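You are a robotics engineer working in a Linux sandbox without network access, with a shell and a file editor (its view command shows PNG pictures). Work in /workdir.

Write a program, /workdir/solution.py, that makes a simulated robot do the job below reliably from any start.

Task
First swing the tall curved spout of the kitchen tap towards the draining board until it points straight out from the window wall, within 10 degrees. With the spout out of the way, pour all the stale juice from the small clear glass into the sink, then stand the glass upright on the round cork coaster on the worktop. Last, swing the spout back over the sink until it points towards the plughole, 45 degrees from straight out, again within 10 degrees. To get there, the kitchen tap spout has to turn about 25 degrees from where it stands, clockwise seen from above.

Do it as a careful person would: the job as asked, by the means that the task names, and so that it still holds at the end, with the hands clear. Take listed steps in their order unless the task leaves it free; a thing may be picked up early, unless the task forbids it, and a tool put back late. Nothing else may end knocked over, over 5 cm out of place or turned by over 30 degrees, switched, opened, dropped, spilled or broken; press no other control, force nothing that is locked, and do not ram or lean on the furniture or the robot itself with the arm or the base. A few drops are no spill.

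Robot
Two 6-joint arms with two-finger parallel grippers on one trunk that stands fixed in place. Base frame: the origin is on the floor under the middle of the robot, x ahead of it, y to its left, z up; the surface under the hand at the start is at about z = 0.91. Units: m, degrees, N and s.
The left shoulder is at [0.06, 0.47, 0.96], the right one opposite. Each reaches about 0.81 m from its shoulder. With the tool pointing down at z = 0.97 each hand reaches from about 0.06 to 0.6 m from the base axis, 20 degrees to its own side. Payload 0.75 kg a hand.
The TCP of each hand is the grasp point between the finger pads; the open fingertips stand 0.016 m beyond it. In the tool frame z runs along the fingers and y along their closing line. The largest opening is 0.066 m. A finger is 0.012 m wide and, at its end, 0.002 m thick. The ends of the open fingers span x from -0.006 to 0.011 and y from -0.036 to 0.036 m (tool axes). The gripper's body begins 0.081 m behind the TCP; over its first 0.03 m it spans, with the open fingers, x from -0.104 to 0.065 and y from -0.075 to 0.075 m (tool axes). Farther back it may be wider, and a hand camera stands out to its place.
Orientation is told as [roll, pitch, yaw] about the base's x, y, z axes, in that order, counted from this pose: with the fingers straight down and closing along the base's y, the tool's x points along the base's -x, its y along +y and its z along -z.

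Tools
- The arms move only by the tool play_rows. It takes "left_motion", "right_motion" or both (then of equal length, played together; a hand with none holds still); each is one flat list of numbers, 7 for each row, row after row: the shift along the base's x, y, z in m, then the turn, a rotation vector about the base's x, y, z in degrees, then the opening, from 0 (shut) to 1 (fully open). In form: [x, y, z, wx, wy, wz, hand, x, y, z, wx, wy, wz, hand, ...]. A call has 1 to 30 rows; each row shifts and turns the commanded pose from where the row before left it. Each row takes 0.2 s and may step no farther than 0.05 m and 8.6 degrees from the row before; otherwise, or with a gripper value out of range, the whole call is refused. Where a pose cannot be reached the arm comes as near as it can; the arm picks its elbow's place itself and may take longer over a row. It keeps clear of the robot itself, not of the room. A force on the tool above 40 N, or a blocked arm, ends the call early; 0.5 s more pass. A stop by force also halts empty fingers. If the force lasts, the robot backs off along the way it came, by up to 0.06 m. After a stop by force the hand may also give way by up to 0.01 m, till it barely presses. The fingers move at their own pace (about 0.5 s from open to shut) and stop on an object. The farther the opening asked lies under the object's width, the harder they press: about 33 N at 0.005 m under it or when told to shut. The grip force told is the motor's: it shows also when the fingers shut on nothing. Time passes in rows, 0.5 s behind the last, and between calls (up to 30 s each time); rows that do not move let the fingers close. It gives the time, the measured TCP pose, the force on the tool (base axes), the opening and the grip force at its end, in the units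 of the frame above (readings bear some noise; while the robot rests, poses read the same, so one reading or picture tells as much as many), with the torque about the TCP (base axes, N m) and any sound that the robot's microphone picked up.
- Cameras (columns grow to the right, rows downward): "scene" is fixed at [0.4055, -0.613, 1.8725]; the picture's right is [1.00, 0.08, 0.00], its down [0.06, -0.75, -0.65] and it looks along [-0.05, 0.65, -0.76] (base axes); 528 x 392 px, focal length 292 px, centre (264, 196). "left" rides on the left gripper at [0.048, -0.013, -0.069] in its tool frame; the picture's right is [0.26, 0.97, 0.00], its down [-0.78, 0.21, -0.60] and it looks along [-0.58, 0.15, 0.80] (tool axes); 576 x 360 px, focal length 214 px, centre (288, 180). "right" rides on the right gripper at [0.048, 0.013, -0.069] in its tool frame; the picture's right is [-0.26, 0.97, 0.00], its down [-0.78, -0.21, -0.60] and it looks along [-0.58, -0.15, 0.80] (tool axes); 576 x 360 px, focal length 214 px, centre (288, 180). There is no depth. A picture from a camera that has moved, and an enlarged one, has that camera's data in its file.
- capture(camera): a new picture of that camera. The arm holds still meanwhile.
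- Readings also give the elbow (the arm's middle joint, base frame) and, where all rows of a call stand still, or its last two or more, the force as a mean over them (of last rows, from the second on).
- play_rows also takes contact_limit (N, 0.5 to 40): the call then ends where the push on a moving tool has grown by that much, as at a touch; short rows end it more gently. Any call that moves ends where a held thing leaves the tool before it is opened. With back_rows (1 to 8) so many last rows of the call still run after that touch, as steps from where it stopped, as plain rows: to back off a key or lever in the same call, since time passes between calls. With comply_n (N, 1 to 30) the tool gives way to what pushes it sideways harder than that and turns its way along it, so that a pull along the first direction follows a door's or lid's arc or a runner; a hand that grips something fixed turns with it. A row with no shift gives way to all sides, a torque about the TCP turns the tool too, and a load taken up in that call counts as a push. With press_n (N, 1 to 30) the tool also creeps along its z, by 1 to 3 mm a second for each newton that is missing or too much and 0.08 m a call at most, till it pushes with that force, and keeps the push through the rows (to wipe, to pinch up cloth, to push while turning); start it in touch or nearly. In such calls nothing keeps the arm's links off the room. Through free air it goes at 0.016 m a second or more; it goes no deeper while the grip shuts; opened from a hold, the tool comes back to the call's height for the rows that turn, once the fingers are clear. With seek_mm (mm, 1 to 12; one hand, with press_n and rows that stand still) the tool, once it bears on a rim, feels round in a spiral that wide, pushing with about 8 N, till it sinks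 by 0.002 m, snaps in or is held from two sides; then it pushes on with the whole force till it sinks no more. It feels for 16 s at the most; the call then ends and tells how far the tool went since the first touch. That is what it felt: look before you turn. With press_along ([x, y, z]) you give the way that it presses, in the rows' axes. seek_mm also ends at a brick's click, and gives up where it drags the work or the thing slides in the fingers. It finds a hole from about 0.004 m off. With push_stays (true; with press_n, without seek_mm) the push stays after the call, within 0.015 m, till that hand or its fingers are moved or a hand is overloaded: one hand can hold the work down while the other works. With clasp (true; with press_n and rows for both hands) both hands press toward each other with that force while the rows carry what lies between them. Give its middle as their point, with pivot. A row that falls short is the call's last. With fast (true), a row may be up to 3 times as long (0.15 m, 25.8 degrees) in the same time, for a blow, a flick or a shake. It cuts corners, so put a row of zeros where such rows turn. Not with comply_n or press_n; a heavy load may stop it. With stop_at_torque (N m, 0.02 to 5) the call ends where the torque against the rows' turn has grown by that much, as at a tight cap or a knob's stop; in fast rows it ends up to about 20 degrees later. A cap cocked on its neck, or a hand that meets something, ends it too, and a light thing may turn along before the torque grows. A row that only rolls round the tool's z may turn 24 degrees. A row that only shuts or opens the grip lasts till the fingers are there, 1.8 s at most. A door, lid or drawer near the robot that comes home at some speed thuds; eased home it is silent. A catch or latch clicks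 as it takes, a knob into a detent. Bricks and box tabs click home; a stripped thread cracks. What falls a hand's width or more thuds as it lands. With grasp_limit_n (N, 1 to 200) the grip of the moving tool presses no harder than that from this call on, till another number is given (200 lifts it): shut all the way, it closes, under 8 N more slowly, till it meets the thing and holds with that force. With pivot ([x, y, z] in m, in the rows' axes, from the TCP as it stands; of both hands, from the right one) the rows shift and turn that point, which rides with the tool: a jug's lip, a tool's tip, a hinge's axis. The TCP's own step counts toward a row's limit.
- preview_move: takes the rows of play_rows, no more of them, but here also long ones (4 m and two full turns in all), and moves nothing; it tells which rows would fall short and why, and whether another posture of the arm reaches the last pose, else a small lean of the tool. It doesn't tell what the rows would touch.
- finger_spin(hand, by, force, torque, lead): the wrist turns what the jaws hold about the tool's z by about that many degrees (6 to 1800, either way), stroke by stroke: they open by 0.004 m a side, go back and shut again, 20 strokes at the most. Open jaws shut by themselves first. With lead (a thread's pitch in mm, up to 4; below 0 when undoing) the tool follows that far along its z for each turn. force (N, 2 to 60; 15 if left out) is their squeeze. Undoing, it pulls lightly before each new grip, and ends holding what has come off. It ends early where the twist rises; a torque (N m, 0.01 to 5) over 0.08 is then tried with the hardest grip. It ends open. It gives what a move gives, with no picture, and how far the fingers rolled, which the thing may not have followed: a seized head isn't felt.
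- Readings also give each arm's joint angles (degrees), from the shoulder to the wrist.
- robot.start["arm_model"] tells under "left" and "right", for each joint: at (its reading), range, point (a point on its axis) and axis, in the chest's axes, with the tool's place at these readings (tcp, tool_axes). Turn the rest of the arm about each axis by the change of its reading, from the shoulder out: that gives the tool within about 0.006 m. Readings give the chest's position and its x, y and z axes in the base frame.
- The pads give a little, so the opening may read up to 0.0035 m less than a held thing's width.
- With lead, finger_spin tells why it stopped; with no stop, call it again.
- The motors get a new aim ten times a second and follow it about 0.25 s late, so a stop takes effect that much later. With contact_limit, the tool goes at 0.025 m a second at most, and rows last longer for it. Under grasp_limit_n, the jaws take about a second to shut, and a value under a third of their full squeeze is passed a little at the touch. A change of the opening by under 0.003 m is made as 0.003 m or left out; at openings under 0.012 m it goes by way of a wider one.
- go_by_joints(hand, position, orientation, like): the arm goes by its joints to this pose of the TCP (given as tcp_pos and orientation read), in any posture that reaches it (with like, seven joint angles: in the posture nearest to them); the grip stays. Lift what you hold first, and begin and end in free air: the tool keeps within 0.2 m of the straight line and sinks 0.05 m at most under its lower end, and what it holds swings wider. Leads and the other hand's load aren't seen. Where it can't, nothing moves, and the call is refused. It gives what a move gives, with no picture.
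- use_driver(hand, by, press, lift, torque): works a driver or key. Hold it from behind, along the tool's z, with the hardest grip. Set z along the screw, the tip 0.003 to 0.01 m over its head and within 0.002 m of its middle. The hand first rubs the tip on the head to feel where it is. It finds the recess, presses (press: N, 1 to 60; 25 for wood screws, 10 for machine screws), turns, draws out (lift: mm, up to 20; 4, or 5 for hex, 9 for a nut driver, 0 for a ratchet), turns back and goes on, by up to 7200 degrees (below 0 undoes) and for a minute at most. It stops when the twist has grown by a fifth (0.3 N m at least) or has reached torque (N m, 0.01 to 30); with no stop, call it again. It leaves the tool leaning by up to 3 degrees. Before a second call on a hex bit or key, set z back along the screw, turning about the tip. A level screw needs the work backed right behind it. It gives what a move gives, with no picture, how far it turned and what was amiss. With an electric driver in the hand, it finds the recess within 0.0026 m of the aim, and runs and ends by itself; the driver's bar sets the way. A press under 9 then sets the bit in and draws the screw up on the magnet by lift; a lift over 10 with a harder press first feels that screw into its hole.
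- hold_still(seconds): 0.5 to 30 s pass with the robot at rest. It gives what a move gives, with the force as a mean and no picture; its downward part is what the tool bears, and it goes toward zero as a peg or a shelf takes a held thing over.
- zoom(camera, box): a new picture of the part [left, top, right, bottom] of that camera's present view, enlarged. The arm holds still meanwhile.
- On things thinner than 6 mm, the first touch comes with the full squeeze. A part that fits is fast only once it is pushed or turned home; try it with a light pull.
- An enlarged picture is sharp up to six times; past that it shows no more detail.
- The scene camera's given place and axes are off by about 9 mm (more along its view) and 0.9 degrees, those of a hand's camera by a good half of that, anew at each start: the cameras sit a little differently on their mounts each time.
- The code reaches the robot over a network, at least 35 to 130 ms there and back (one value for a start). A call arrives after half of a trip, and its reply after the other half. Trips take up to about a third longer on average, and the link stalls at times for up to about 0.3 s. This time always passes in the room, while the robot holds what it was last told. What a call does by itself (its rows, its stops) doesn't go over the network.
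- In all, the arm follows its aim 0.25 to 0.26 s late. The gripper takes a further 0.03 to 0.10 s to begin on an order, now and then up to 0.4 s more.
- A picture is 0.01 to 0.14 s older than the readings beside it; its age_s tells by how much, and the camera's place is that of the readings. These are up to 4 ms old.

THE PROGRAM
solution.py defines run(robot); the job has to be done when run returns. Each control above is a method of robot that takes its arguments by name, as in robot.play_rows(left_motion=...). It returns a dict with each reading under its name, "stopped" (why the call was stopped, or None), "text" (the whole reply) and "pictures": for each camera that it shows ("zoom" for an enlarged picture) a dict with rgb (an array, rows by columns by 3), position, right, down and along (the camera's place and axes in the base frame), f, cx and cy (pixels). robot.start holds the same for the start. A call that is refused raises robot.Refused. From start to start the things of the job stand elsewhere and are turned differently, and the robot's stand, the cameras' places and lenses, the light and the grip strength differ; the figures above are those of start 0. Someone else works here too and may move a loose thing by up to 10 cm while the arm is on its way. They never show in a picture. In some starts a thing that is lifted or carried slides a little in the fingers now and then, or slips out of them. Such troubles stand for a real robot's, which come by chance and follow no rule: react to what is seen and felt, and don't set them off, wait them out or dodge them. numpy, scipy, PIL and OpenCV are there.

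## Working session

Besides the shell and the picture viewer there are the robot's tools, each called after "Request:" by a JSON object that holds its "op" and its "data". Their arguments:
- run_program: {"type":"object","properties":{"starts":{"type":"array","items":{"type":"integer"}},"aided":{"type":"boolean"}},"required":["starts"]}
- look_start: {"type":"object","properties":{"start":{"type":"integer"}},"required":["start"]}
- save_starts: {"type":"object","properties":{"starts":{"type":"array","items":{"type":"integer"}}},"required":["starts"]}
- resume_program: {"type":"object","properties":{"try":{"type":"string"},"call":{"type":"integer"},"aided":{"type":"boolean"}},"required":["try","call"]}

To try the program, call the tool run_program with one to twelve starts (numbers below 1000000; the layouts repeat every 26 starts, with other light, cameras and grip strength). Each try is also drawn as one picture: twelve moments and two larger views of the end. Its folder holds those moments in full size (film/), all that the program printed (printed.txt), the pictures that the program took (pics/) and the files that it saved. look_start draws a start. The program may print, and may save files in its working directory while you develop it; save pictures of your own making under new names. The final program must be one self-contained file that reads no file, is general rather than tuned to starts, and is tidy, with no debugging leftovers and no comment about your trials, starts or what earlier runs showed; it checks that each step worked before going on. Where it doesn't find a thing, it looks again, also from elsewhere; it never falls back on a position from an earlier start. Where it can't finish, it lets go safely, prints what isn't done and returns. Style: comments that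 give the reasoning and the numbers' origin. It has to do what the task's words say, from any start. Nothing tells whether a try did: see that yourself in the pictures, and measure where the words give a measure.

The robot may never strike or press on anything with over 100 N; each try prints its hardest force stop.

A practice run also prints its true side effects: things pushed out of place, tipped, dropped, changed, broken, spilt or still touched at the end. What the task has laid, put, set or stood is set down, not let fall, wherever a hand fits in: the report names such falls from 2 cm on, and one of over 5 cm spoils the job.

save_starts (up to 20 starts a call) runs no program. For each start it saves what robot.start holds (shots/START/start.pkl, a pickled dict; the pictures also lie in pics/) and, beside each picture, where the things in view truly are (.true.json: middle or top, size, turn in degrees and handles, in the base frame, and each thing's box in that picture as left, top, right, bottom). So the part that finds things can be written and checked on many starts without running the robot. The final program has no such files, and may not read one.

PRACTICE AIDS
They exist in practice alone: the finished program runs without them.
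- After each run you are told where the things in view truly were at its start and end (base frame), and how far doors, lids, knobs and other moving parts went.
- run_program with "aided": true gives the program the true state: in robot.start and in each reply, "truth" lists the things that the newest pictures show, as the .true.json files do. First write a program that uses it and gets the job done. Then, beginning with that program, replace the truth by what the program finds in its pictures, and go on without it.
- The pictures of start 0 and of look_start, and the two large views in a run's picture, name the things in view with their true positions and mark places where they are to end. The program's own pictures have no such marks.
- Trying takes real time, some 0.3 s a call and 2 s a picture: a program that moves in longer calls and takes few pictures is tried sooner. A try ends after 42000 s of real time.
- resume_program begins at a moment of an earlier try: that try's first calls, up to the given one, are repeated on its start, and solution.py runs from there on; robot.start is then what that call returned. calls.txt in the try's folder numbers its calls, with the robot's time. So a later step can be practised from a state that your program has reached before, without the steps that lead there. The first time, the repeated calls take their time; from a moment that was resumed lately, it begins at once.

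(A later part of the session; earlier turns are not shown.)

View /workdir/pics/a.png

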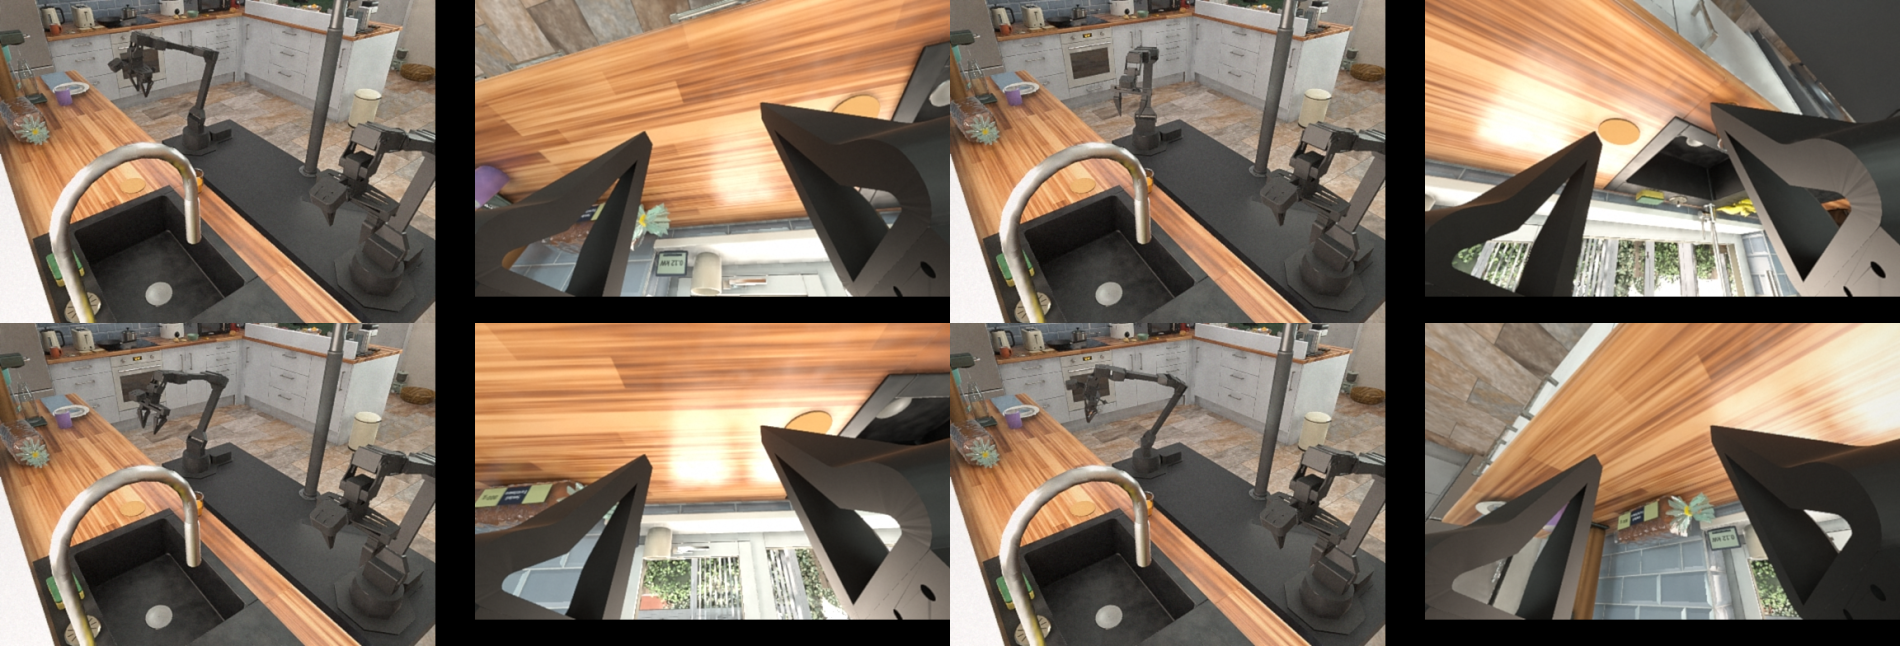

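```bash
cd /workdir && md5sum solution.py dev/main.py && wc -l solution.py && cat solution.py | head -520
```

```text
d1f8751ccfef6ec7cf8219f798c763a9  solution.py
d1f8751ccfef6ec7cf8219f798c763a9  dev/main.py
976 solution.py
"""Pour a glass of juice into the sink, with the tap's spout swung aside meanwhile.

The left hand swings the spout; the right hand carries the glass. A thing is
found by laying its outline over a picture and moving that until it lies on the
picture's edges. The scene camera tells roughly where things are. As the hands
lie some degrees and millimetres off their readings, each hand makes its last
approach in steps, by its own camera. Units: m, degrees, N; base frame.
"""
import itertools

import cv2
import numpy as np
from scipy.spatial.transform import Rotation

UP = np.array([0.0, 0.0, 1.0])
WORKTOP = 0.91  # from the robot's description

# Shapes of the things, measured in pictures of them. Their places are searched for.
DECK = WORKTOP + 0.007  # top of the sink unit
BASIN = np.array([0.30, 0.43])  # the basin's opening: front to back, and across
DECK_FRONT, DECK_BACK, DECK_END = -0.195, 0.255, -0.262  # the unit's edges, from the basin's middle
WORKTOP_FRONT = -0.31  # the worktop's edge, from the basin's middle
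RISER_FROM_BASIN = (0.212, 0.247)  # where the tap is mounted on the unit
TAP_REACH = 0.212  # from the riser to the spout's hanging end
RISER_FOOT_Z, BEND_Z, TIP_Z = 1.01, 1.293, 1.18
PIPE_R, HEAD_R = 0.011, 0.012
COASTER_R, COASTER_TOP = 0.045, WORKTOP + 0.006
GLASS_H, RIM_R, FOOT_R = 0.075, 0.0295, 0.025
FLOOR_H, FLOOR_R, TAPER = 0.007, 0.0242, 0.06  # the inside of the glass
# A finger's outline near its tip as the hand camera sees it (tool axes, jaws open).
FINGER = np.array([[-0.0111, 0.036, -0.014], [0, 0.033, 0.016], [0.0096, 0.033, 0.016], [0.0152, 0.0493, -0.014]])

# The spout's angle from straight out, from the task. It allows 10 degrees; the angle is known to about 3.
SPOUT_FIRST, SPOUT_ASIDE, SPOUT_BACK, SPOUT_SLACK = 25.0, 0.0, 45.0, 6.0
SPOUT_LEAST = 4.0  # straight out is the swivel's end stop, so the hand aims no farther than this
SPOUT_GRIP_Z = 1.22  # the middle of the spout's straight end
SPOUT_TILT = 13  # fingers slightly down: the wrist then stays 20 degrees from its straight, singular posture
# Where the hand looks at the spout from: way back, to the left, and up. The first look clears a place that is
# 0.06 m off and lines the hand up; the others keep the spout in the gap between the fingers.
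SPOUT_LOOKS = ((0.15, 0.005, 0), (0.13, 0.05, 0), (0.13, -0.037, 0), (0.12, -0.025, 0.015), (0.12, 0.035, 0.015),
               (0.11, 0.04, -0.01), (0.11, -0.03, -0.01), (0.11, 0.005, 0))

GLASS_GRIP_H = 0.04  # above the centre of weight, where the glass is 0.055 m wide
GLASS_TILT = 45  # fingers this far down keep the hand camera off the worktop and the hand away from the rim
CARRY_LEVEL = DECK + 0.03  # of the glass's foot: low, so that a slip does little harm
NEAREST = 0.19  # the arm is nearly folded with a tilted hand this close to its shoulder
# The approach to the glass: way back from it, height over the grip, tilt, and how far the glass may seem
# to shift from one look to the next (the way covered times the hand's 6 degrees, and the fit's error).
APPROACH = ((0.095, 0.055, 52, 0.025), (0.08, 0.018, GLASS_TILT, 0.018),
            (0.045, 0.005, GLASS_TILT, 0.012), (0.022, 0.0, GLASS_TILT, 0.010))
MOVED = 0.14  # a thing may be moved by 0.1 m, and the scene camera is off by up to 0.04 m there


class Trouble(Exception):
    """The job cannot be finished."""


class Slipped(Exception):
    """The glass has left the fingers."""


# ---------------------------------------------------------------- geometry

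def heading(degrees):
    angle = np.radians(degrees)
    return np.stack([np.cos(angle), np.sin(angle), np.zeros_like(angle)], -1)


def bearing(vector):
    return np.degrees(np.arctan2(vector[..., 1], vector[..., 0]))


def unit(vector):
    return vector / (np.linalg.norm(vector, axis=-1, keepdims=True) + 1e-12)


def apart(a, b):
    """Distance seen from above."""
    return float(np.linalg.norm(a[:2] - b[:2]))


def at_level(xy, z):
    xy = np.asarray(xy, float)
    return np.concatenate([xy, np.broadcast_to(z, xy.shape[:-1])[..., None]], -1)


def turned(vector):
    """The matrix of a rotation vector given in degrees."""
    return Rotation.from_rotvec(vector, degrees=True).as_matrix()


def tool_axes(azimuth, tilt):
    """Fingers toward this azimuth and this far below level, closing along a level line."""
    along = np.cos(np.radians(tilt)) * heading(azimuth) - np.sin(np.radians(tilt)) * UP
    across = heading(azimuth + 90)
    return np.column_stack([np.cross(across, along), across, along])


def line(a, b, count):
    """Points from a to b; like all curves here, for many poses at once."""
    return a[..., None, :] + (b - a)[..., None, :] * np.linspace(0, 1, count)[:, None]


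def arc(middle, radius, start, end, count):
    return middle[:, None] + np.reshape(radius, (-1, 1, 1)) * heading(np.linspace(start, end, count, axis=-1))


# ---------------------------------------------------------------- pictures

class View:
    """A picture with its camera, which tells how well curves in the room lie on its edges."""

    def __init__(self, picture, shift=0.0):
        self.rgb = np.asarray(picture["rgb"], np.float32)
        self.eye = np.array(picture["position"], float) + shift
        self.axes = np.array([picture["right"], picture["down"], picture["along"]], float)
        self.f = float(picture["f"])
        self.centre = np.array([picture["cx"], picture["cy"]], float)
        self.size = np.array(self.rgb.shape[1::-1])
        self._maps = {}

    def pixels(self, points):
        seen = (points - self.eye) @ self.axes.T
        return self.centre + self.f * seen[..., :2] / np.maximum(seen[..., 2:], 1e-3)

    def scale(self, point):
        """Pixels to the metre at this point."""
        return self.f / max((point - self.eye) @ self.axes[2], 0.02)

    def slide(self, point, normal, onto):
        """The point moved along its line of sight to the plane through `onto`."""
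        ray = point - self.eye
        return self.eye + ray * ((onto - self.eye) @ normal) / (ray @ normal)

    def channel(self, name):
        """Colour measures that are ratios, so that they hold in bright and in dim light."""
        if name not in self._maps:
            r, g, b = cv2.split(cv2.GaussianBlur(self.rgb, (0, 0), 0.7))
            if name == "shade":
                image = np.log(self.rgb + 25)
            elif name == "dark":
                image = -np.log(r + g + b + 60)
            elif name == "warm":  # wood, cork and juice against the grey sink
                image = np.clip((r - b) / (r + 15), 0, 0.4)
            elif name == "pale":  # the floor of the glass greys what lies under it
                image = -np.clip((r - b) / (r + 10), 0, 0.6)
            elif name == "cork":  # hue: cork is yellower than the wood, even in glare
                image = np.clip((g - b) / (np.maximum(r - b, 0.25 * r) + 10), 0.25, 0.75)
            else:  # "juice": it has next to no blue, and less green than the yellow cloth
                image = (np.minimum(r, g / 0.55) - b) / (r + 10) - 3 * np.maximum(g / (r + 10) - 0.76, 0)
                image = np.clip(image, 0.45, 1)
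            self._maps[name] = image
        return self._maps[name]

    @staticmethod
    def _read(image, pixels):
        flat = np.clip(pixels.reshape(-1, 2) - 0.5, -9, 9999).astype(np.float32)
        padded = np.zeros((-(-len(flat) // 1024) * 1024, 2), np.float32)  # remap wants a block
        padded[:len(flat)] = flat
        values = cv2.remap(image, padded.reshape(-1, 1024, 2), None, cv2.INTER_LINEAR)
        return values.reshape(len(padded), -1)[:len(flat)].reshape(*pixels.shape[:-1], -1)

    def values(self, name, points):
        return self._read(self.channel(name), self.pixels(points))[..., 0]

    def _steps(self, name, blur, curve):
        """The height of the picture's step across and along each piece of a curve."""
        if (name, blur) not in self._maps:
            soft = cv2.GaussianBlur(self.channel(name), (0, 0), blur)
            gain = np.sqrt(2 * np.pi) * np.hypot(blur, 0.7) / 8  # a sharp step reads its height at any blur
            self._maps[name, blur] = [cv2.Sobel(soft, cv2.CV_32F, dx, 1 - dx) * gain for dx in (1, 0)]
        pixels = self.pixels(curve)
        middle = (pixels[..., 1:, :] + pixels[..., :-1, :]) / 2
        way = unit(np.diff(pixels, axis=-2)).astype(np.float32)
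        gx, gy = (self._read(slope, middle) for slope in self._maps[name, blur])
        inside = ((middle > 4) & (middle < self.size - 4)).all(-1)[..., None]
        return inside * (gx * way[..., 1:] - gy * way[..., :1]), gx * way[..., :1] + gy * way[..., 1:]

    def edge(self, blur, curve, half=0.12):
        """0 to 1 for each piece: an edge of any colour runs along it. A step of `half` gives 0.5."""
        across, along = (np.sqrt((step ** 2).mean(-1)) for step in self._steps("shade", blur, curve))
        clear = np.maximum(across - 1.5 * along, 0)
        return clear / (clear + half)

    def roughness(self, curve):
        """For each piece: how much the picture changes along it."""
        return np.abs(self._steps("shade", 1.0, curve)[1]).mean(-1)

    def border(self, name, blur, curve, half):
        """As edge, but this colour measure has to be higher on the curve's left."""
        across, along = self._steps(name, blur, curve)
        clear = np.maximum(across[..., 0] - np.abs(along[..., 0]), 0)
        return clear / (clear + half)


def climb(score, pose, step):
    """Go uphill from a pose in halving steps. A number whose step is zero stays."""
    moves = np.array(list(itertools.product(*[(0, -1, 1) if s else (0,) for s in step])))
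    moves = moves[np.abs(moves).sum(1) <= 3] * step
    for scale in (1, 0.5, 0.25):
        for _ in range(12):
            scores = score(pose + scale * moves)
            best = int(np.argmax(scores))
            pose = pose + scale * moves[best]
            if best == 0:
                break
    return pose, float(scores[best])


def search(score, blurs, centre, reach, step, tries=4):
    """The best fits as (pose, score), best first: a grid on the blurred picture, then climbs on sharper ones."""
    step = np.array(step, float)
    ticks = [c + s * np.arange(-round(r / s), round(r / s) + 1) if r else [c] for c, r, s in zip(centre, reach, step)]
    poses = np.stack(np.meshgrid(*ticks, indexing="ij"), -1).reshape(-1, len(ticks))
    scores = np.concatenate([score(part, blurs[0]) for part in np.array_split(poses, len(poses) // 3000 + 1)])
    fits = []
    while len(fits) < tries and np.isfinite(scores).any():
        pose = poses[np.argmax(scores)]
        scores[(np.abs(poses - pose) <= 2.5 * step).all(1)] = -np.inf
        for blur in blurs:
            pose, value = climb(lambda p: score(p, blur), pose, step / 2 * blur / blurs[0])
        fits.append((pose, value))
    return sorted(fits, key=lambda fit: -fit[1])


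# ---------------------------------------------------------------- the things' outlines
# A pose is x, y, z, then a lean about x and about y (which also takes up a hand
# camera's error of angle), then the juice's level.

def lean_of(poses):
    return turned(at_level(poses[..., 3:5], 0.0))


def placed(shape, poses, eye):
    """The curves of a shape, which is drawn upright at the origin, at each pose."""
    lean = lean_of(poses)
    curves = shape(np.einsum("nji,nj->ni", lean, eye - poses[:, :3]), poses[:, 5])
    return [poses[:, None, :3] + curve @ lean.transpose(0, 2, 1) for curve in curves]


def lean_cost(poses):
    """Keeps a fit upright unless the picture says otherwise."""
    return 0.0003 * (poses[:, 3:5] ** 2).sum(1)


def tap_score(view, poses, blur):
    """Here a pose is the riser's place and the spout's bearing. A pipe has an edge on both
    sides, unlike a window frame, and is smooth lengthwise, unlike the gap between two pipes."""
    riser, back = poses[:, :3], heading(poses[:, 3])

    def point(out, z):
        return riser - out * back + (z - SPOUT_GRIP_Z) * UP

    turn = np.linspace(0, np.pi, 21)[:, None]
    bend = point(TAP_REACH / 2, BEND_Z)[:, None] + TAP_REACH / 2 * (np.sin(turn) * UP + np.cos(turn) * back[:, None])
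    pipes = ((line(point(0, RISER_FOOT_Z), point(0, BEND_Z), 17), PIPE_R), (bend, PIPE_R),
             (line(point(TAP_REACH, BEND_Z), point(TAP_REACH, TIP_Z), 15), HEAD_R))
    pieces = []
    for axis, radius in pipes:
        side = radius * unit(np.cross(np.gradient(axis, axis=1), axis - view.eye))
        left, right = (view.edge(blur, axis + s * side) + 0.02 for s in (1, -1))
        rough = (view.roughness(axis + 0.4 * side) + view.roughness(axis - 0.4 * side)) / 2
        pieces.append(np.sqrt(left * right) * 0.2 / (0.2 + rough))
    return np.hstack(pieces).mean(1)


def head_shape(eye, _):
    """The spout's straight end: its sides, its tip, and lines that run up its face from the tip."""
    tip, side = (TIP_Z - SPOUT_GRIP_Z) * UP, HEAD_R * heading(bearing(eye) + 90)
    sides = [line(tip + s * side, tip + s * side + (BEND_Z - TIP_Z - 0.01) * UP, 17) for s in (1, -1)]
    face = [line(tip + s * side + 0.003 * UP, tip + s * side + 0.05 * UP, 13) for s in (-0.7, -0.25, 0.25, 0.7)]
    return [*sides, line(tip - side, tip + side, 7), *face]


def head_score(view, poses, blur):
    """From close by, highlights make edges inside a pipe too. Only the head is smooth lengthwise up to a cut end."""
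    left, right, tip, *face = placed(head_shape, poses, view.eye)
    left, right, tip = (view.edge(blur, curve) + 0.02 for curve in (left, right, tip))
    smooth = 0.04 / (0.04 + np.hstack([view.roughness(curve) for curve in face]).mean(1))
    return smooth * np.sqrt(np.sqrt(left * right).mean(1) * tip.mean(1)) - lean_cost(poses)


def cone_outline(eye, low, low_r, high, high_r):
    """The near arc of a cone's foot, its two sides, and the near and far arcs of its top."""
    foot, top = (np.broadcast_to(np.multiply.outer(z, UP), eye.shape) for z in (low, high))
    radius_at_eye = low_r + (high_r - low_r) * (eye[:, 2] - low) / (high - low)
    half = np.degrees(np.arccos(np.clip(radius_at_eye / (np.hypot(eye[:, 0], eye[:, 1]) + 1e-9), -0.99, 0.99)))
    first, last = bearing(eye) - half, bearing(eye) + half
    bottom, near = arc(foot, low_r, first, last, 15), arc(top, high_r, last, first, 15)
    sides = line(bottom[:, -1], near[:, 0], 9), line(near[:, -1], bottom[:, 0], 9)
    return [bottom, *sides, near, arc(top, high_r, last, first + 360, 15)]


def juice_shape(eye, level):
    level = np.clip(level, 0.015, GLASS_H - 0.005)
    return cone_outline(eye, FLOOR_H, FLOOR_R, level, FLOOR_R + TAPER * (level - FLOOR_H))


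def juice_score(view, poses, blur):
    """The orange ends at the surface's near arc where the window glares in it, else at its far arc."""
    curves = placed(juice_shape, poses, view.eye)
    bottom, right, left, near, far = (view.border("juice", blur, curve, 0.15).mean(1) for curve in curves)
    return (bottom + right + left + np.maximum(0.8 * near, 0.5 * far)) / 3.8 - lean_cost(poses)


def empty_shape(eye, _):
    origin = np.zeros_like(eye)
    sides = cone_outline(eye, 0.0, FOOT_R, GLASS_H, RIM_R)[1:3]
    return [arc(origin + FLOOR_H * UP, FLOOR_R, 0, 360, 31), arc(origin + GLASS_H * UP, RIM_R, 0, 360, 31), *sides]


def empty_score(view, poses, blur):
    """The empty glass shows by its pale floor, and faintly by its rim and sides."""
    floor, *walls = placed(empty_shape, poses, view.eye)
    rim, right, left = (view.edge(blur, curve, 0.06).mean(1) for curve in walls)
    return (2 * view.border("pale", blur, floor, 0.06).mean(1) + rim + (right + left) / 2) / 4 - lean_cost(poses)


def coaster_shape(eye, _):
    return [arc(np.zeros_like(eye), COASTER_R * share, 0, 360, 41) for share in (1, 0.85)]


def coaster_score(view, poses, blur):
    """A round border that has cork's colour inside it."""
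    ring, inner = placed(coaster_shape, poses, view.eye)
    hue, warm = view.values("cork", inner[:, 1:]), view.values("warm", inner[:, 1:])
    cork = (hue > 0.35) & (hue < 0.72) & (warm > 0.25) & (view.values("juice", inner[:, 1:]) < 0.75)
    return (cork * (2 * view.border("cork", blur, ring, 0.04) + view.edge(blur, ring))).mean(1) / 3 - lean_cost(poses)


class Thing:
    """A loose thing: its score, the level that it stands at and by how much
    that may be off, and the least score that counts as seen."""

    def __init__(self, name, score, level, doubt, least):
        self.name, self.score, self.level, self.doubt, self.least = name, score, level, doubt, least

    def fits(self, view, middle, reach, rise=0.0, tries=4):
        """Fits within `reach` of a place. With `rise`, the height is free by that much, and so is the lean."""
        def score(poses, blur):
            # An outline tells little of distance, but an error of angle leaves the camera's height as it is.
            height = ((view.eye - poses[:, :3]) * lean_of(poses)[..., 2]).sum(1)
            return self.score(view, poses, blur) - 0.025 * ((height - view.eye[2] + self.level) / self.doubt) ** 2

        scale = view.scale(middle)
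        blur = float(np.clip(0.003 * scale, 1.5, 5))
        step = max(1.4 * blur / scale, 0.002, np.max(reach) / 60)
        free = float(rise > 0)
        return search(score, (blur, blur / 2 + 0.15, min(blur / 4 + 0.5, 1.2)),
                      (*middle, 0, 0, 0.04), (*np.broadcast_to(reach, 2), rise, 0, 0, 0),
                      (step, step, free * step, free * 4, free * 4, 0.012 * (self.score is juice_score)), tries)

    def find(self, view, middle, reach, rise=0.0):
        pose, value = self.fits(view, middle, reach, rise)[0]
        return pose if value >= self.least else None


# The least scores lie between what a thing in view gives and what bare worktop gives.
FULL_GLASS = Thing("glass of juice", juice_score, WORKTOP, 0.012, 0.27)
EMPTY_GLASS = Thing("empty glass", empty_score, WORKTOP + 0.003, 0.012, 0.29)  # it may be on the coaster
COASTER = Thing("coaster", coaster_score, COASTER_TOP, 0.005, 0.25)


def find_sink(view):
    """The basin's middle and the direction toward the wall, from the dark unit's outline on the wood."""
    def score(poses, blur):
        middle, ahead, left = at_level(poses[:, :2], DECK), heading(poses[:, 2]), heading(poses[:, 2] + 90)

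        def point(x, y):
            return middle + x * ahead + y * left

        corner = point(DECK_FRONT, DECK_END)
        outline = line(point(DECK_BACK, DECK_END), corner, 25), line(corner, point(DECK_FRONT, 0.5), 31)
        (x, y), rounded = BASIN / 2, 0.025
        rim = [line(point(s * x, rounded - y), point(s * x, y - rounded), 15) for s in (1, -1)]
        rim += [line(point(rounded - x, s * y), point(x - rounded, s * y), 11) for s in (1, -1)]
        end, front = (view.border("warm", blur, curve, 0.08).mean(1) for curve in outline)
        return (2 * np.sqrt(end * front) + np.hstack([view.edge(blur, curve) for curve in rim]).mean(1)) / 3

    pose, value = search(score, (2.5, 1.2), (0.55, 0, 0), (0.2, 0.4, 15), (0.015, 0.015, 3), 5)[0]  # all within reach
    return (at_level(pose[:2], DECK), pose[2]) if value > 0.38 else None


def find_tap(view, riser, earlier):
    """The riser's place, near the one given, and the spout's bearing. Seen along the spout's plane the pipes
    overlap, and seen across it the swing hardly shows. So an earlier picture, if there is one, is fitted
    along with this one: it has a bearing of its own, but shares the riser."""
    def score(poses, blur):
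        now = tap_score(view, poses[:, :4], blur)
        return now + tap_score(earlier[0], poses[:, [0, 1, 2, 4]], blur) if earlier else now

    pose, _ = search(score, (2.2, 1.5, 0.9), (*riser, 30, earlier[1] if earlier else 0), (0.04, 0.04, 0, 45, 0),
                     (0.006, 0.006, 0.008, 2, 2 * bool(earlier)), 16)[0]
    return (pose[:3], pose[3]) if tap_score(view, pose[None, :4], 0.9)[0] > 0.26 else None


def sight_spout(view, grip):
    """The camera's place, and the bearings and scores of all that might be the spout's end near a place.
    Highlights blur the pipe's width, so a picture tells no distance; three are tried, the expected one preferred."""
    bearings, values = [], []
    for farther, cost in ((0, 0), (-0.03, 0.04), (0.03, 0.04)):
        middle = grip + farther * heading(bearing(grip - view.eye))
        for pose, value in search(lambda poses, blur: head_score(view, poses, blur), (2.5, 1.5, 1.0), (*middle, 0, 0, 0),
                                  (0, 0.09, 0.032, 6, 0, 0), (0, 0.002, 0.002, 3, 0, 0), 7):
            bearings.append(bearing(pose[:3] - view.eye))
            values.append(value - cost)
    return view.eye, np.array(bearings), np.array(values)


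def crossing(guess, doubt, sightings):
    """The likeliest place, from a guess that is good to `doubt` and from bearings that are good to 1.5 degrees;
    and how many pictures show the spout there. A window frame may score as high, but not from several sides."""
    ticks = np.linspace(-0.08, 0.08, 161)
    offsets = at_level(np.stack(np.meshgrid(ticks, ticks), -1).reshape(-1, 2), 0.0)
    support = []
    for eye, bearings, values in sightings:
        off = bearing(guess + offsets - eye)[:, None] - bearings
        support.append((40 * (values - 0.17) - (off / 1.5) ** 2 / 2).max(1).clip(0))  # the background scores about 0.17
    best = np.argmax(sum(support) - ((offsets / doubt) ** 2).sum(1) / 2)
    return guess + offsets[best], sum(each[best] > 2 for each in support)


def camera_shift(view, position, axes):
    """How far a hand camera sits from its given place (tool axes), by where it sees the open fingers."""
    corners = [(FINGER * (1, side, 1))[::-side] for side in (1, -1)]
    outline = np.array([line(a, b, 9) for finger in corners for a, b in zip(finger, finger[1:])])

    def score(shifts, blur):
        return view.border("dark", blur, position + (outline - shifts[:, None, None]) @ axes.T, 0.5).mean((1, 2))

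    shift, value = search(score, (3, 1.5, 0.9), (0, 0, 0), (0.016, 0.016, 0.02), (0.002, 0.002, 0.004), 3)[0]
    return shift if value > 0.4 else None


# ---------------------------------------------------------------- the arms

class Arm:
    def __init__(self, robot, side):
        self.robot, self.side, self.reading = robot, side, robot.start
        self.rest = self.position, self.axes
        self.shoulder = np.add(robot.start["chest position"], robot.start["arm_model"][side]["point"][1])
        self.jaws = 1.0
        self.carrying = False
        self.hang = self.width = None  # how far a held glass reaches under the TCP, and the opening then
        self.shift = None  # of the camera, once the fingers have shown against something light

    @property
    def position(self):
        return np.array(self.reading[self.side + "_tcp_pos"], float)

    @property
    def axes(self):
        angles = self.reading[self.side + "_orientation"]
        return Rotation.from_euler("xyz", angles, degrees=True).as_matrix() @ np.diag([-1.0, 1.0, -1.0])

    @property
    def tilt(self):
        """How far below level the fingers point."""
        along = self.axes[:, 2]
        return float(np.degrees(np.arctan2(-along[2], along @ self.outward(self.position))))

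    @property
    def opening(self):
        return self.reading[self.side + "_opening"]

    def view(self, picture):
        if self.shift is None and self.jaws == 1:
            self.shift = camera_shift(View(picture), self.position, self.axes)
        return View(picture, 0.0 if self.shift is None else self.axes @ self.shift)

    def look(self):
        return self.view(self.robot.capture(camera=self.side)["pictures"][self.side])

    def play(self, rows, **options):
        """Plays rows of shift and turn; tells whether all of them ran."""
        motion = [float(number) for row in rows for number in (*row, self.jaws)]
        self.reading = self.robot.play_rows(**{self.side + "_motion": motion}, **options)
        if self.carrying and self.opening < 0.04:  # well under the width of the glass's foot
            self.carrying = False
            raise Slipped
        if self.carrying and self.opening > self.width + 0.0004:
            # The glass widens upward: sliding down by 0.02 m, it pushes the jaws about 0.001 m apart.
            self.holds(self.hang + 20 * (self.opening - self.width))
        return not self.reading["stopped"]

    def holds(self, hang):
        self.carrying, self.hang, self.width = True, float(np.clip(hang, GLASS_GRIP_H, GLASS_H)), self.opening

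    def grip(self, jaws, **options):
        self.jaws = jaws
        self.play(np.zeros((3, 6)), **options)

    def follow(self, poses, step=0.03, turn=6.0):
        """Runs through the poses, from where the hand is read to be; tells whether it was left to finish."""
        rows, (position, axes) = [], (self.position, self.axes)
        for next_position, next_axes in poses:
            shift = next_position - position
            spin = Rotation.from_matrix(next_axes @ axes.T).as_rotvec(degrees=True)
            count = int(max(np.linalg.norm(shift) / step, np.linalg.norm(spin) / turn)) + 1
            rows += [np.r_[shift, spin] / count] * count
            position, axes = next_position, next_axes
        return all(self.play(rows[first:first + 30]) for first in range(0, len(rows), 30))

    def go(self, position, axes, via=(), within=0.004, step=0.03, tries=4):
        """Friction leaves the hand short of its command, so what is missing is added until it is there."""
        stops = 0
        for _ in range(tries):
            stops += not self.follow([*via, (position, axes)], step)
            if stops > 1:
                raise Trouble(f"the {self.side} arm is held up ({self.reading['stopped']})")
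            via, miss = (), np.linalg.norm(self.position - position)
            if miss < within:
                break
        if miss > 0.03:
            raise Trouble(f"the {self.side} hand cannot get to {np.round(position, 2)}")

    def outward(self, point):
        return unit((point - self.shoulder) * (1, 1, 0))

    def glide(self, position, tilt, **options):
```

```bash
cd /workdir && sed -n 520,976p solution.py
```

```text
    def glide(self, position, tilt, **options):
        """Goes there with the fingers pointing away from the shoulder all the way. The arm then stays
        in one upright plane, where the wrist may straighten without having to flip."""
        count = int(np.linalg.norm(position - self.position) / 0.06) + 1
        way = zip(np.linspace(self.position, position, count + 1)[1:], np.linspace(self.tilt, tilt, count + 1)[1:])
        *via, last = [(point, tool_axes(bearing(self.outward(point)), down)) for point, down in way]
        self.go(*last, via=via, **options)

    def carry(self, place, tilt=GLASS_TILT):
        """Carries the glass slowly, so that it does not slop. The height is put right every
        0.06 m: the glass may slide, and the arm sags by 0.02 m more stretched out than folded."""
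        legs = int(apart(place, self.position) / 0.06) + 1
        for point in np.linspace(self.position[:2], place[:2], legs + 1)[1:-1]:
            self.glide(at_level(point, CARRY_LEVEL + self.hang), self.tilt, step=0.012, tries=1)
        self.glide(at_level(place[:2], CARRY_LEVEL + self.hang), tilt, within=0.008, step=0.012)

    def short_of(self, point, back):
        """The place that lies this far from a point toward the shoulder, as far as the arm folds."""
        return point - self.outward(point) * min(back, max(apart(point, self.shoulder) - NEAREST, 0.03))

    def withdraw(self):
        """Out from round the glass, back along the fingers since the glass widens upward; then up over it."""
        self.glide(self.short_of(self.position, 0.05) + 0.05 * UP, self.tilt, within=0.02, step=0.012)
        self.glide(at_level(self.position[:2], max(self.position[2], WORKTOP + 0.14)), 60, within=0.02)

    def park(self):
        self.go(*self.rest, within=0.03)


# ---------------------------------------------------------------- the job

class Job:
    def __init__(self, robot):
        self.robot = robot
        self.left, self.right = Arm(robot, "left"), Arm(robot, "right")
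        self.scene = View(robot.start["pictures"]["scene"])
        self.right.view(robot.start["pictures"]["right"])
        self.to_do = ["swing the spout aside", "pour the juice into the sink",
                      "stand the glass on the coaster", "swing the spout back"]
        self.basin = self.wall = self.coaster = self.taken_at = None
        self.first_sight = None  # of the tap: the picture, and the spout's bearing in it
        self.spout, self.glass = SPOUT_FIRST, FULL_GLASS
        self.scene_error = np.zeros(3)  # from where the scene camera puts the spout to where the hand finds it
        self.slide = np.zeros(3)  # of the glass between the pads, as last seen: forward, up and swung
        self.aim = np.zeros(3)  # how far off the coaster's middle to aim, after a miss

    def do(self):
        self.locate_sink()
        self.coaster = self.locate(COASTER)
        self.swing_spout(SPOUT_ASIDE)
        self.to_do.pop(0)
        self.deal_with_glass()
        self.to_do.pop(0)
        self.swing_spout(SPOUT_BACK)
        self.to_do.pop(0)

    # Looking

    def scene_view(self):
        return View(self.robot.capture(camera="scene")["pictures"]["scene"])

    def enlarged(self, camera, view, point, half_height):
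        """A closer picture of the surroundings of a point, kept inside the camera's view."""
        half = np.clip(half_height * view.scale(point) / view.size[1], 0.05, 0.5) * view.size
        middle = np.clip(view.pixels(point), half, view.size - half)
        box = [int(edge) for edge in (*(middle - half), *(middle + half))]
        picture = self.robot.zoom(camera=camera, box=box)["pictures"]["zoom"]
        return View(picture) if camera == "scene" else self.right.view(picture)

    def lookouts(self):
        """Yields at once, then at each of a few places over the worktop: from each the right hand's
        camera sees another part of it, and the arm hides another part. A held glass is kept low."""
        yield
        for azimuth in (45, 10, -25):
            if self.right.carrying:
                self.right.carry(self.right.shoulder + 0.26 / np.cos(np.radians(azimuth)) * heading(azimuth))
            else:
                self.right.glide(at_level((self.right.shoulder + 0.24 * heading(azimuth))[:2], WORKTOP + 0.2), 72, within=0.02)
            yield

    def locate_sink(self):
        for _ in self.lookouts():
            sink = find_sink(self.scene_view())
            if sink:
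                self.basin, self.wall = sink
                return
        raise Trouble("the sink is not to be seen")

    def from_basin(self, ahead, left):
        return self.basin + ahead * heading(self.wall) + left * heading(self.wall + 90)

    def locate(self, thing):
        """Searches all the worktop that the right hand reaches; a closer picture has to confirm the find."""
        middle = at_level(self.right.shoulder[:2] + (0.42, 0.15), thing.level)
        for _ in self.lookouts():
            for camera in ("scene", "right"):
                view = self.scene_view() if camera == "scene" else self.right.look()
                tried = []
                for guess, value in thing.fits(view, middle, (0.25, 0.45), tries=6):
                    if value < 0.6 * thing.least or any(apart(guess, other) < 0.03 for other in tried):
                        continue
                    tried.append(guess)
                    close = self.enlarged(camera, view, guess[:3], 0.1)
                    pose, value = thing.fits(close, guess[:3], 0.02, rise=0.01)[0]
                    if value > max(thing.least, 0.3):
                        return close.slide(pose[:3], UP, middle)
        raise Trouble(f"the {thing.name} is not to be seen standing on the worktop")

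    # The tap

    def see_spout(self, lost=False):
        """The place to grip; also checks the spout's angle, of which the hand knows nothing if it has lost it."""
        expected = at_level(self.from_basin(*RISER_FROM_BASIN)[:2], SPOUT_GRIP_Z)
        middle = expected - TAP_REACH * 0.4 * heading(self.wall + 25) - 0.03 * UP
        position, axes = self.left.rest
        for aside in (None, (-0.06, 0.12, -0.05), (-0.06, -0.2, -0.05)):  # the left arm may be in the way
            if aside:
                self.left.go(position + aside, axes, within=0.03)
            view = self.enlarged("scene", self.scene, middle, 0.29)
            tap = find_tap(view, expected, self.first_sight)
            if tap:
                riser, toward = tap
                self.first_sight = self.first_sight or (view, toward)
                # The picture may be 7 degrees off, so it overrules the hand's travel only well beyond that.
                surprise = max(toward - self.wall, 0) - self.spout  # the spout does not pass its end stop
                self.spout += surprise * (1 if lost or abs(surprise) > 11 else 0.35)
                # The tap's outline and the sink's each place the riser to about 0.018 m, so their mean is taken.
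                return at_level(((riser + expected) / 2 - TAP_REACH * heading(toward))[:2], SPOUT_GRIP_Z)
        if lost:
            raise Trouble("the tap's spout is not to be seen")
        # The angle is then what the task gives, or what the hand has led the spout to while it felt it between
        # the fingers. The place only tells the hand's camera where to look; nothing is gripped unseen.
        return expected - TAP_REACH * heading(self.wall + self.spout)

    def swing_spout(self, goal):
        seen = self.see_spout()
        for attempt in range(4):
            if abs(self.spout - goal) <= SPOUT_SLACK:
                return
            grip = self.range_spout(seen + self.scene_error)
            self.scene_error = grip - seen
            try:
                if self.grip_spout(grip, attempt):
                    self.turn_spout(max(goal, SPOUT_LEAST))
                lost = not self.holds_spout()
            finally:
                self.leave_spout()
            seen = self.see_spout(lost)
        if abs(self.spout - goal) > SPOUT_SLACK + 2:
            raise Trouble(f"the spout stays at {self.spout:.0f} degrees")

    def range_spout(self, guess):
        """The place to grip, where the hand camera's lines of sight from three sides meet."""
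        grip, sightings = guess, []
        for back, aside, up in SPOUT_LOOKS:
            self.left.go(grip - back * heading(self.wall) + aside * heading(self.wall + 90) + up * UP,
                         tool_axes(self.wall, SPOUT_TILT), within=0.015)
            sightings.append(sight_spout(self.left.look(), grip))
            grip, agreeing = crossing(guess, 0.025, sightings)
            if agreeing >= 3:
                return grip
        raise Trouble("the spout does not show to the left hand's camera")

    def grip_spout(self, grip, attempt):
        """Takes the spout's end between the fingers; tells whether it is there."""
        ahead, axes = heading(self.wall), tool_axes(self.wall, SPOUT_TILT)
        self.left.go(grip - 0.075 * ahead, axes, within=0.008)
        grip = crossing(grip, 0.012, [sight_spout(self.left.look(), grip)])[0]
        self.left.go(grip - 0.06 * ahead, axes, within=0.005, tries=2)  # in line first, or a fingertip meets the pipe
        # The jaws hold the pipe from 0.01 m beyond the TCP to 0.04 m behind it.
        for depth in (0.005, 0.03):
            if not self.left.follow([(grip + (depth + 0.005 * attempt) * ahead, axes)], step=0.012):
                return False
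            # The pipe has to turn between the pads, so the grip is hard only if a light one did not do.
            self.left.grip(0, grasp_limit_n=200 if attempt else 20)
            if self.holds_spout():
                return True
            self.left.grip(1)
        return False

    def holds_spout(self):
        return 0.008 < self.left.opening < 0.032  # the pipe reads thinner the deeper it lies in the jaws

    def turn_spout(self, goal):
        """Leads the gripped end along its circle round the riser."""
        angles = np.linspace(self.spout, goal, int(abs(goal - self.spout) / 4) + 2)
        riser, axes = self.left.position + TAP_REACH * heading(self.wall + angles[0]), tool_axes(self.wall, SPOUT_TILT)
        way = riser - TAP_REACH * heading(self.wall + angles[1:])
        if self.left.follow([(point, axes) for point in way], step=0.008):
            # The hand trails. That is made up once and along the circle only, so as not to strain the tap.
            along = heading(self.wall + goal + 90)
            self.left.play([np.r_[along * np.clip((way[-1] - self.left.position) @ along, -0.016, 0.016) / 2, 0, 0, 0]] * 2)
        if self.holds_spout():
            self.spout = bearing(riser - self.left.position) - self.wall

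    def leave_spout(self):
        self.left.grip(1)
        self.left.go(self.left.position - 0.12 * heading(self.wall), self.left.axes, within=0.03, step=0.02)
        self.left.park()

    # The glass

    def deal_with_glass(self):
        place = None
        for _ in range(6):
            try:
                self.take_glass(place)
                if self.glass is FULL_GLASS:
                    self.pour()
                    self.glass = EMPTY_GLASS
                    self.to_do.pop(0)
                place = self.stand_glass()
                if apart(place, self.coaster) < COASTER_R and self.glass_is_on_coaster():
                    return
            except Slipped:
                print("The glass slipped; juice may be spilt." if self.glass is FULL_GLASS else "The empty glass slipped.")
                place = self.right.position
                # The shut fingers may be in the glass's mouth, so they rise before they open.
                self.right.go(place + 0.07 * UP, self.right.axes, within=0.02, step=0.012)
                self.right.grip(1)
        raise Trouble("the glass does not stay where it should")

    def take_glass(self, place):
        """Takes the glass; it is looked for first at the place given, if any."""
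        for _ in range(5):
            place = self.survey_glass(self.locate(self.glass) if place is None else at_level(place[:2], WORKTOP))
            if place is not None and self.close_in(place) and self.lift():
                return
        raise Trouble(f"the {self.glass.name} cannot be taken")

    def see_glass(self, foot, reach, rise):
        """The glass's pose by the hand's camera, if it shows plainly: from this close, wood grain scores higher too."""
        pose, value = self.glass.fits(self.right.look(), foot, reach, rise)[0]
        return pose if value >= 1.25 * self.glass.least else None

    def survey_glass(self, foot):
        """Finds the glass from a place that clears it wherever it may have been moved to."""
        for _ in range(3):
            self.right.glide(self.right.short_of(foot, 0.115) + (GLASS_GRIP_H + 0.1) * UP, 64, within=0.01)
            pose = self.see_glass(foot, MOVED, rise=0.02)
            if pose is None:
                return None
            shift, foot = apart(pose, foot), at_level(pose[:2], np.clip(pose[2], WORKTOP - 0.01, WORKTOP + 0.02))
            if shift < 0.04:
                return foot
        return None

    def close_in(self, foot):
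        """Brings the open fingers round the glass, with 0.005 m to spare on each side; backs out if it is gone."""
        grip = foot + GLASS_GRIP_H * UP
        for back, up, tilt, slack in APPROACH:
            self.right.glide(self.right.short_of(grip, back) + up * UP, tilt, within=0.001 + back / 20, step=0.015)
            pose = self.see_glass(grip - GLASS_GRIP_H * UP, slack, rise=slack)
            seen = None if pose is None else pose[:3] + GLASS_GRIP_H * lean_of(pose)[:, 2]
            if seen is None or np.linalg.norm(seen - grip) > 1.5 * slack:
                self.right.withdraw()
                return False
            grip = seen
        self.right.glide(grip, GLASS_TILT, within=0.002, step=0.008)
        return True

    def lift(self):
        self.right.grip(0, grasp_limit_n=200)
        if not 0.046 < self.right.opening < 0.062:
            self.right.grip(1)
            self.right.withdraw()
            return False
        self.taken_at, self.slide = self.right.position, np.zeros(3)
        self.right.holds(GLASS_GRIP_H)
        self.right.carry(self.taken_at)
        return True

    def pouring_pose(self, lip, tip):
        """The hand's pose with the glass tipped by this angle about the lowest point of its rim.

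        The glass tips to the right and a little forward, which is mostly a roll of the wrist. Most of the
        hand's sideways swing is turned back, to keep the elbow bent and the wrist off its singular posture."""
        azimuth = bearing(self.right.outward(lip))
        upright, turn = tool_axes(azimuth, GLASS_TILT), turned(tip * heading(azimuth + 18))
        turn = turned(0.6 * (azimuth - bearing(turn @ upright[:, 2])) * UP) @ turn
        to_lip = RIM_R * heading(azimuth + 18 - 90) + (GLASS_H - GLASS_GRIP_H) * UP
        rise = 0.03 * max(tip - 75, 0) / 45  # the hand's body swings down toward the sink's rim
        return lip + rise * UP - turn @ to_lip, turn @ upright

    def pour(self):
        # Over the part of the basin next to the right arm: 0.09 m and more inside its rim, and no farther
        # from the shoulder than 0.655 m, beyond which the joints' friction reads as a large force.
        lip = self.from_basin(-0.06, -0.09)
        lip -= self.right.outward(lip) * np.clip(apart(lip, self.right.shoulder) - 0.655, 0, 0.03)
        self.right.carry(self.pouring_pose(lip, 0)[0])
        lip[2] = CARRY_LEVEL + self.right.hang + GLASS_H - GLASS_GRIP_H
        for most in (120, 130):
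            self.tip(lip, 0, most, 3.5)
            self.right.play(np.zeros((12, 6)))  # lets the last drops fall over the basin
            self.tip(lip, most, 0, 6)
            if not self.juice_is_left():
                return
        raise Trouble("juice stays in the glass")

    def tip(self, lip, first, last, turn):
        """Tips the glass from one angle to another. After a stop it goes on from the nearest pose of the way."""
        way = [self.pouring_pose(lip, angle) for angle in np.linspace(first, last, abs(last - first) // 5 + 1)[1:]]
        for _ in range(3):
            if self.right.follow(way, turn=turn):
                return
            way = way[int(np.argmax([np.trace(axes.T @ self.right.axes) for _, axes in way])):]
        raise Trouble(f"the right arm is held up ({self.right.reading['stopped']})")

    def held_glass(self, view):
        """The pose of the held, emptied glass, and whether it shows plainly. The pads keep it centred,
        but it may have slid or swung between them. It is taken to have done so as little as possible."""
        position, across = self.right.position, self.right.axes[:, 1]
        ahead = np.cross(across, UP)

        def pose_of(slides):
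            grip = position + slides[:, :1] * ahead + slides[:, 1:2] * UP
            poses = np.column_stack([grip, slides[:, 2:] * across[:2], np.zeros(len(slides))])
            poses[:, :3] -= GLASS_GRIP_H * lean_of(poses)[..., 2]
            return poses

        def score(slides, blur):
            # From this close the floor and the sides are plain; the rim is lost among the window's edges.
            curves = placed(empty_shape, pose_of(slides), view.eye)
            floor, rim, right, left = (view.edge(blur, curve, 0.06).mean(1) for curve in curves)
            pale = view.border("pale", blur, curves[0], 0.06).mean(1)
            return (2 * floor + pale + rim + right + left) / 6 - 0.06 * ((slides / (0.025, 0.025, 30)) ** 2).sum(1)

        # Glare leaves only thin lines of the floor, which the wide search blurs away; hence a fine one as well.
        wide = search(score, (4, 2, 1.2), (-0.006, -0.01, 0), (0.024, 0.028, 35), (0.002, 0.002, 5), 6)
        fine = search(score, (1.5, 1.2), self.slide, (0.005, 0.005, 5), (0.001, 0.001, 2.5), 3)
        best, value = max(wide + fine, key=lambda fit: fit[1])
        if value < 0.36:  # what the background alone gives
            return pose_of(np.array([[0, GLASS_GRIP_H - self.right.hang, 0]]))[0], False
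        self.slide, glass = best, pose_of(best[None])[0]
        self.right.holds(position[2] - glass[2])
        return glass, True

    def juice_is_left(self):
        """Whether the floor of the upright glass is covered; single drops are not."""
        view = self.right.look()
        floor = self.held_glass(view)[0][None, :3] + (FLOOR_H + 0.001) * UP
        points = np.hstack([arc(floor, FLOOR_R * share, 0, 360, 25) for share in (0.3, 0.6, 0.9)])
        return (view.values("juice", points) > 0.75).mean() > 0.25

    def beside_coaster(self, aside, back):
        """Where to hold the glass for a look at the coaster: to one side of it, since
        the glass blurs what is straight ahead, and short of it, but well on the worktop."""
        swing = np.arcsin(np.clip(aside / apart(self.coaster, self.right.shoulder), -0.5, 0.5))
        outward = heading(bearing(self.coaster - self.right.shoulder) + np.degrees(swing))
        place = self.right.short_of(self.coaster + aside * np.cross(UP, outward), back)
        overhang = (self.from_basin(WORKTOP_FRONT + 0.03, 0) - place) @ heading(self.wall)
        return place + outward * np.clip(overhang / (outward @ heading(self.wall)), 0, back - 0.02)

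    def sight_coaster(self):
        """Looks until the coaster shows close by where the look before put it, which leaves little way to go blind."""
        near = (0.085, 0.05)  # on the left: the camera is turned to the right, and has the whole coaster in view
        offset, farther = near, itertools.cycle([(-0.08, 0.11), (0.12, 0.09)])
        for _ in range(8):
            self.right.carry(self.beside_coaster(*offset))
            view = self.right.look()
            # Farther off, wood grain passes for the flat outline; a coaster that was moved is searched for anew.
            pose = COASTER.find(view, self.coaster, 0.06, rise=0.015)
            if pose is None:
                self.coaster, offset = self.locate(COASTER), next(farther)
                continue
            shift, self.coaster = apart(pose, self.coaster), at_level(pose[:2], COASTER_TOP)
            if offset == near and shift < 0.018:
                return view
            offset = near
        raise Trouble("the coaster does not show beside the glass")

    def stand_glass(self):
        """Stands the glass on the coaster, and tells where it is. If it has slid out of the camera's
        sight, it is stood on bare worktop instead, well away from the edge, to be taken anew."""
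        glass, plain = self.held_glass(self.sight_coaster())
        spot = self.coaster + self.aim
        if not plain and self.right.hang > GLASS_GRIP_H + 0.01:
            along = (self.coaster - self.basin) @ heading(self.wall + 90)
            spot = at_level(self.from_basin(WORKTOP_FRONT + 0.16, along - 0.15)[:2], WORKTOP)
        self.set_down(spot, glass)
        return spot

    def set_down(self, spot, glass):
        """Sets the glass, now at this pose, upright on a spot, lets go and backs away."""
        axes = self.right.axes
        swung = glass[3:5] @ axes[:2, 1]  # about the line between the pads
        tilt = GLASS_TILT - float(np.clip(swung, -20, 6)) * (abs(swung) > 6)
        to_foot = (glass[:3] - self.right.position) @ axes
        down = spot - tool_axes(bearing(self.right.outward(spot)), tilt) @ to_foot
        self.right.carry(down, tilt)
        self.lower(down)
        self.right.carrying = False
        self.right.grip(1)
        self.right.withdraw()

    def lower(self, down):
        """Lowers until the glass stands. Friction hides so light a touch in the force, but the hand
        stops following its command. Friction stops it too, for up to 0.02 m of command, while it
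        turns round; so a short lag counts only within 0.012 m of the expected height."""
        lag = 0.0
        for _ in range(24):
            before = self.right.position
            if not self.right.play([np.r_[(down - before)[:2] / 2 * (lag < 0.003), -0.002, 0, 0, 0]] * 2):
                return  # after a stop by force the hand gives way by itself
            height = self.right.position[2]
            sunk = before[2] - height
            lag = 0.0 if sunk > 0.003 else lag + 0.004 - sunk
            if lag > (0.0055 if height < down[2] + 0.012 else 0.022):
                break
        self.right.play([(0, 0, lag / 2 + 0.003, 0, 0, 0)] * 2)  # or the hand would drop as it opens

    def glass_is_on_coaster(self):
        """Whether the glass stands upright with all of its foot on the coaster, seen with the hand clear."""
        self.right.park()
        for _ in self.lookouts():
            for camera in ("scene", "right"):
                view = self.scene if camera == "scene" else self.right.look()
                close = self.enlarged(camera, view, self.coaster + 0.03 * UP, 0.12)
                rise = 0.0 if camera == "scene" else 0.02
                coaster = COASTER.find(close, self.coaster, 0.07, rise)
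                glass = None if coaster is None else EMPTY_GLASS.find(close, coaster[:3], 0.06)
                if glass is not None:
                    self.right.park()
                    # Part of a miss is the hand's own error, which would come again; so half is made up for.
                    self.aim -= at_level(np.clip(glass[:2] - coaster[:2], -0.016, 0.016), 0.0) / 2
                    return apart(glass, coaster) < COASTER_R - FOOT_R - 0.003
        self.coaster = self.locate(COASTER)  # it may have been moved at the last moment
        return False

    def let_go(self):
        """Puts a held glass back where it was taken from, and clears the hands."""
        try:
            if self.right.carrying:
                self.right.carry(self.right.position)
                self.right.carry(self.taken_at)
                self.lower(self.taken_at)
        except Slipped:
            print("The glass slipped.")
        self.right.carrying = False
        self.right.grip(1)
        if self.right.position[2] < WORKTOP + 0.12:
            self.right.withdraw()
        self.right.park()
        self.left.park()


def run(robot):
    job = Job(robot)
    try:
        job.do()
        print("Done: the juice is poured out, the glass is on the coaster and the spout is back over the sink.")
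    except (Trouble, robot.Refused) as reason:
        print(f"Stopped: {reason}. Not done: {'; '.join(job.to_do)}.")
        try:
            job.let_go()
        except (Trouble, robot.Refused) as hindrance:
            print(f"The hands could not be cleared: {hindrance}.")
```

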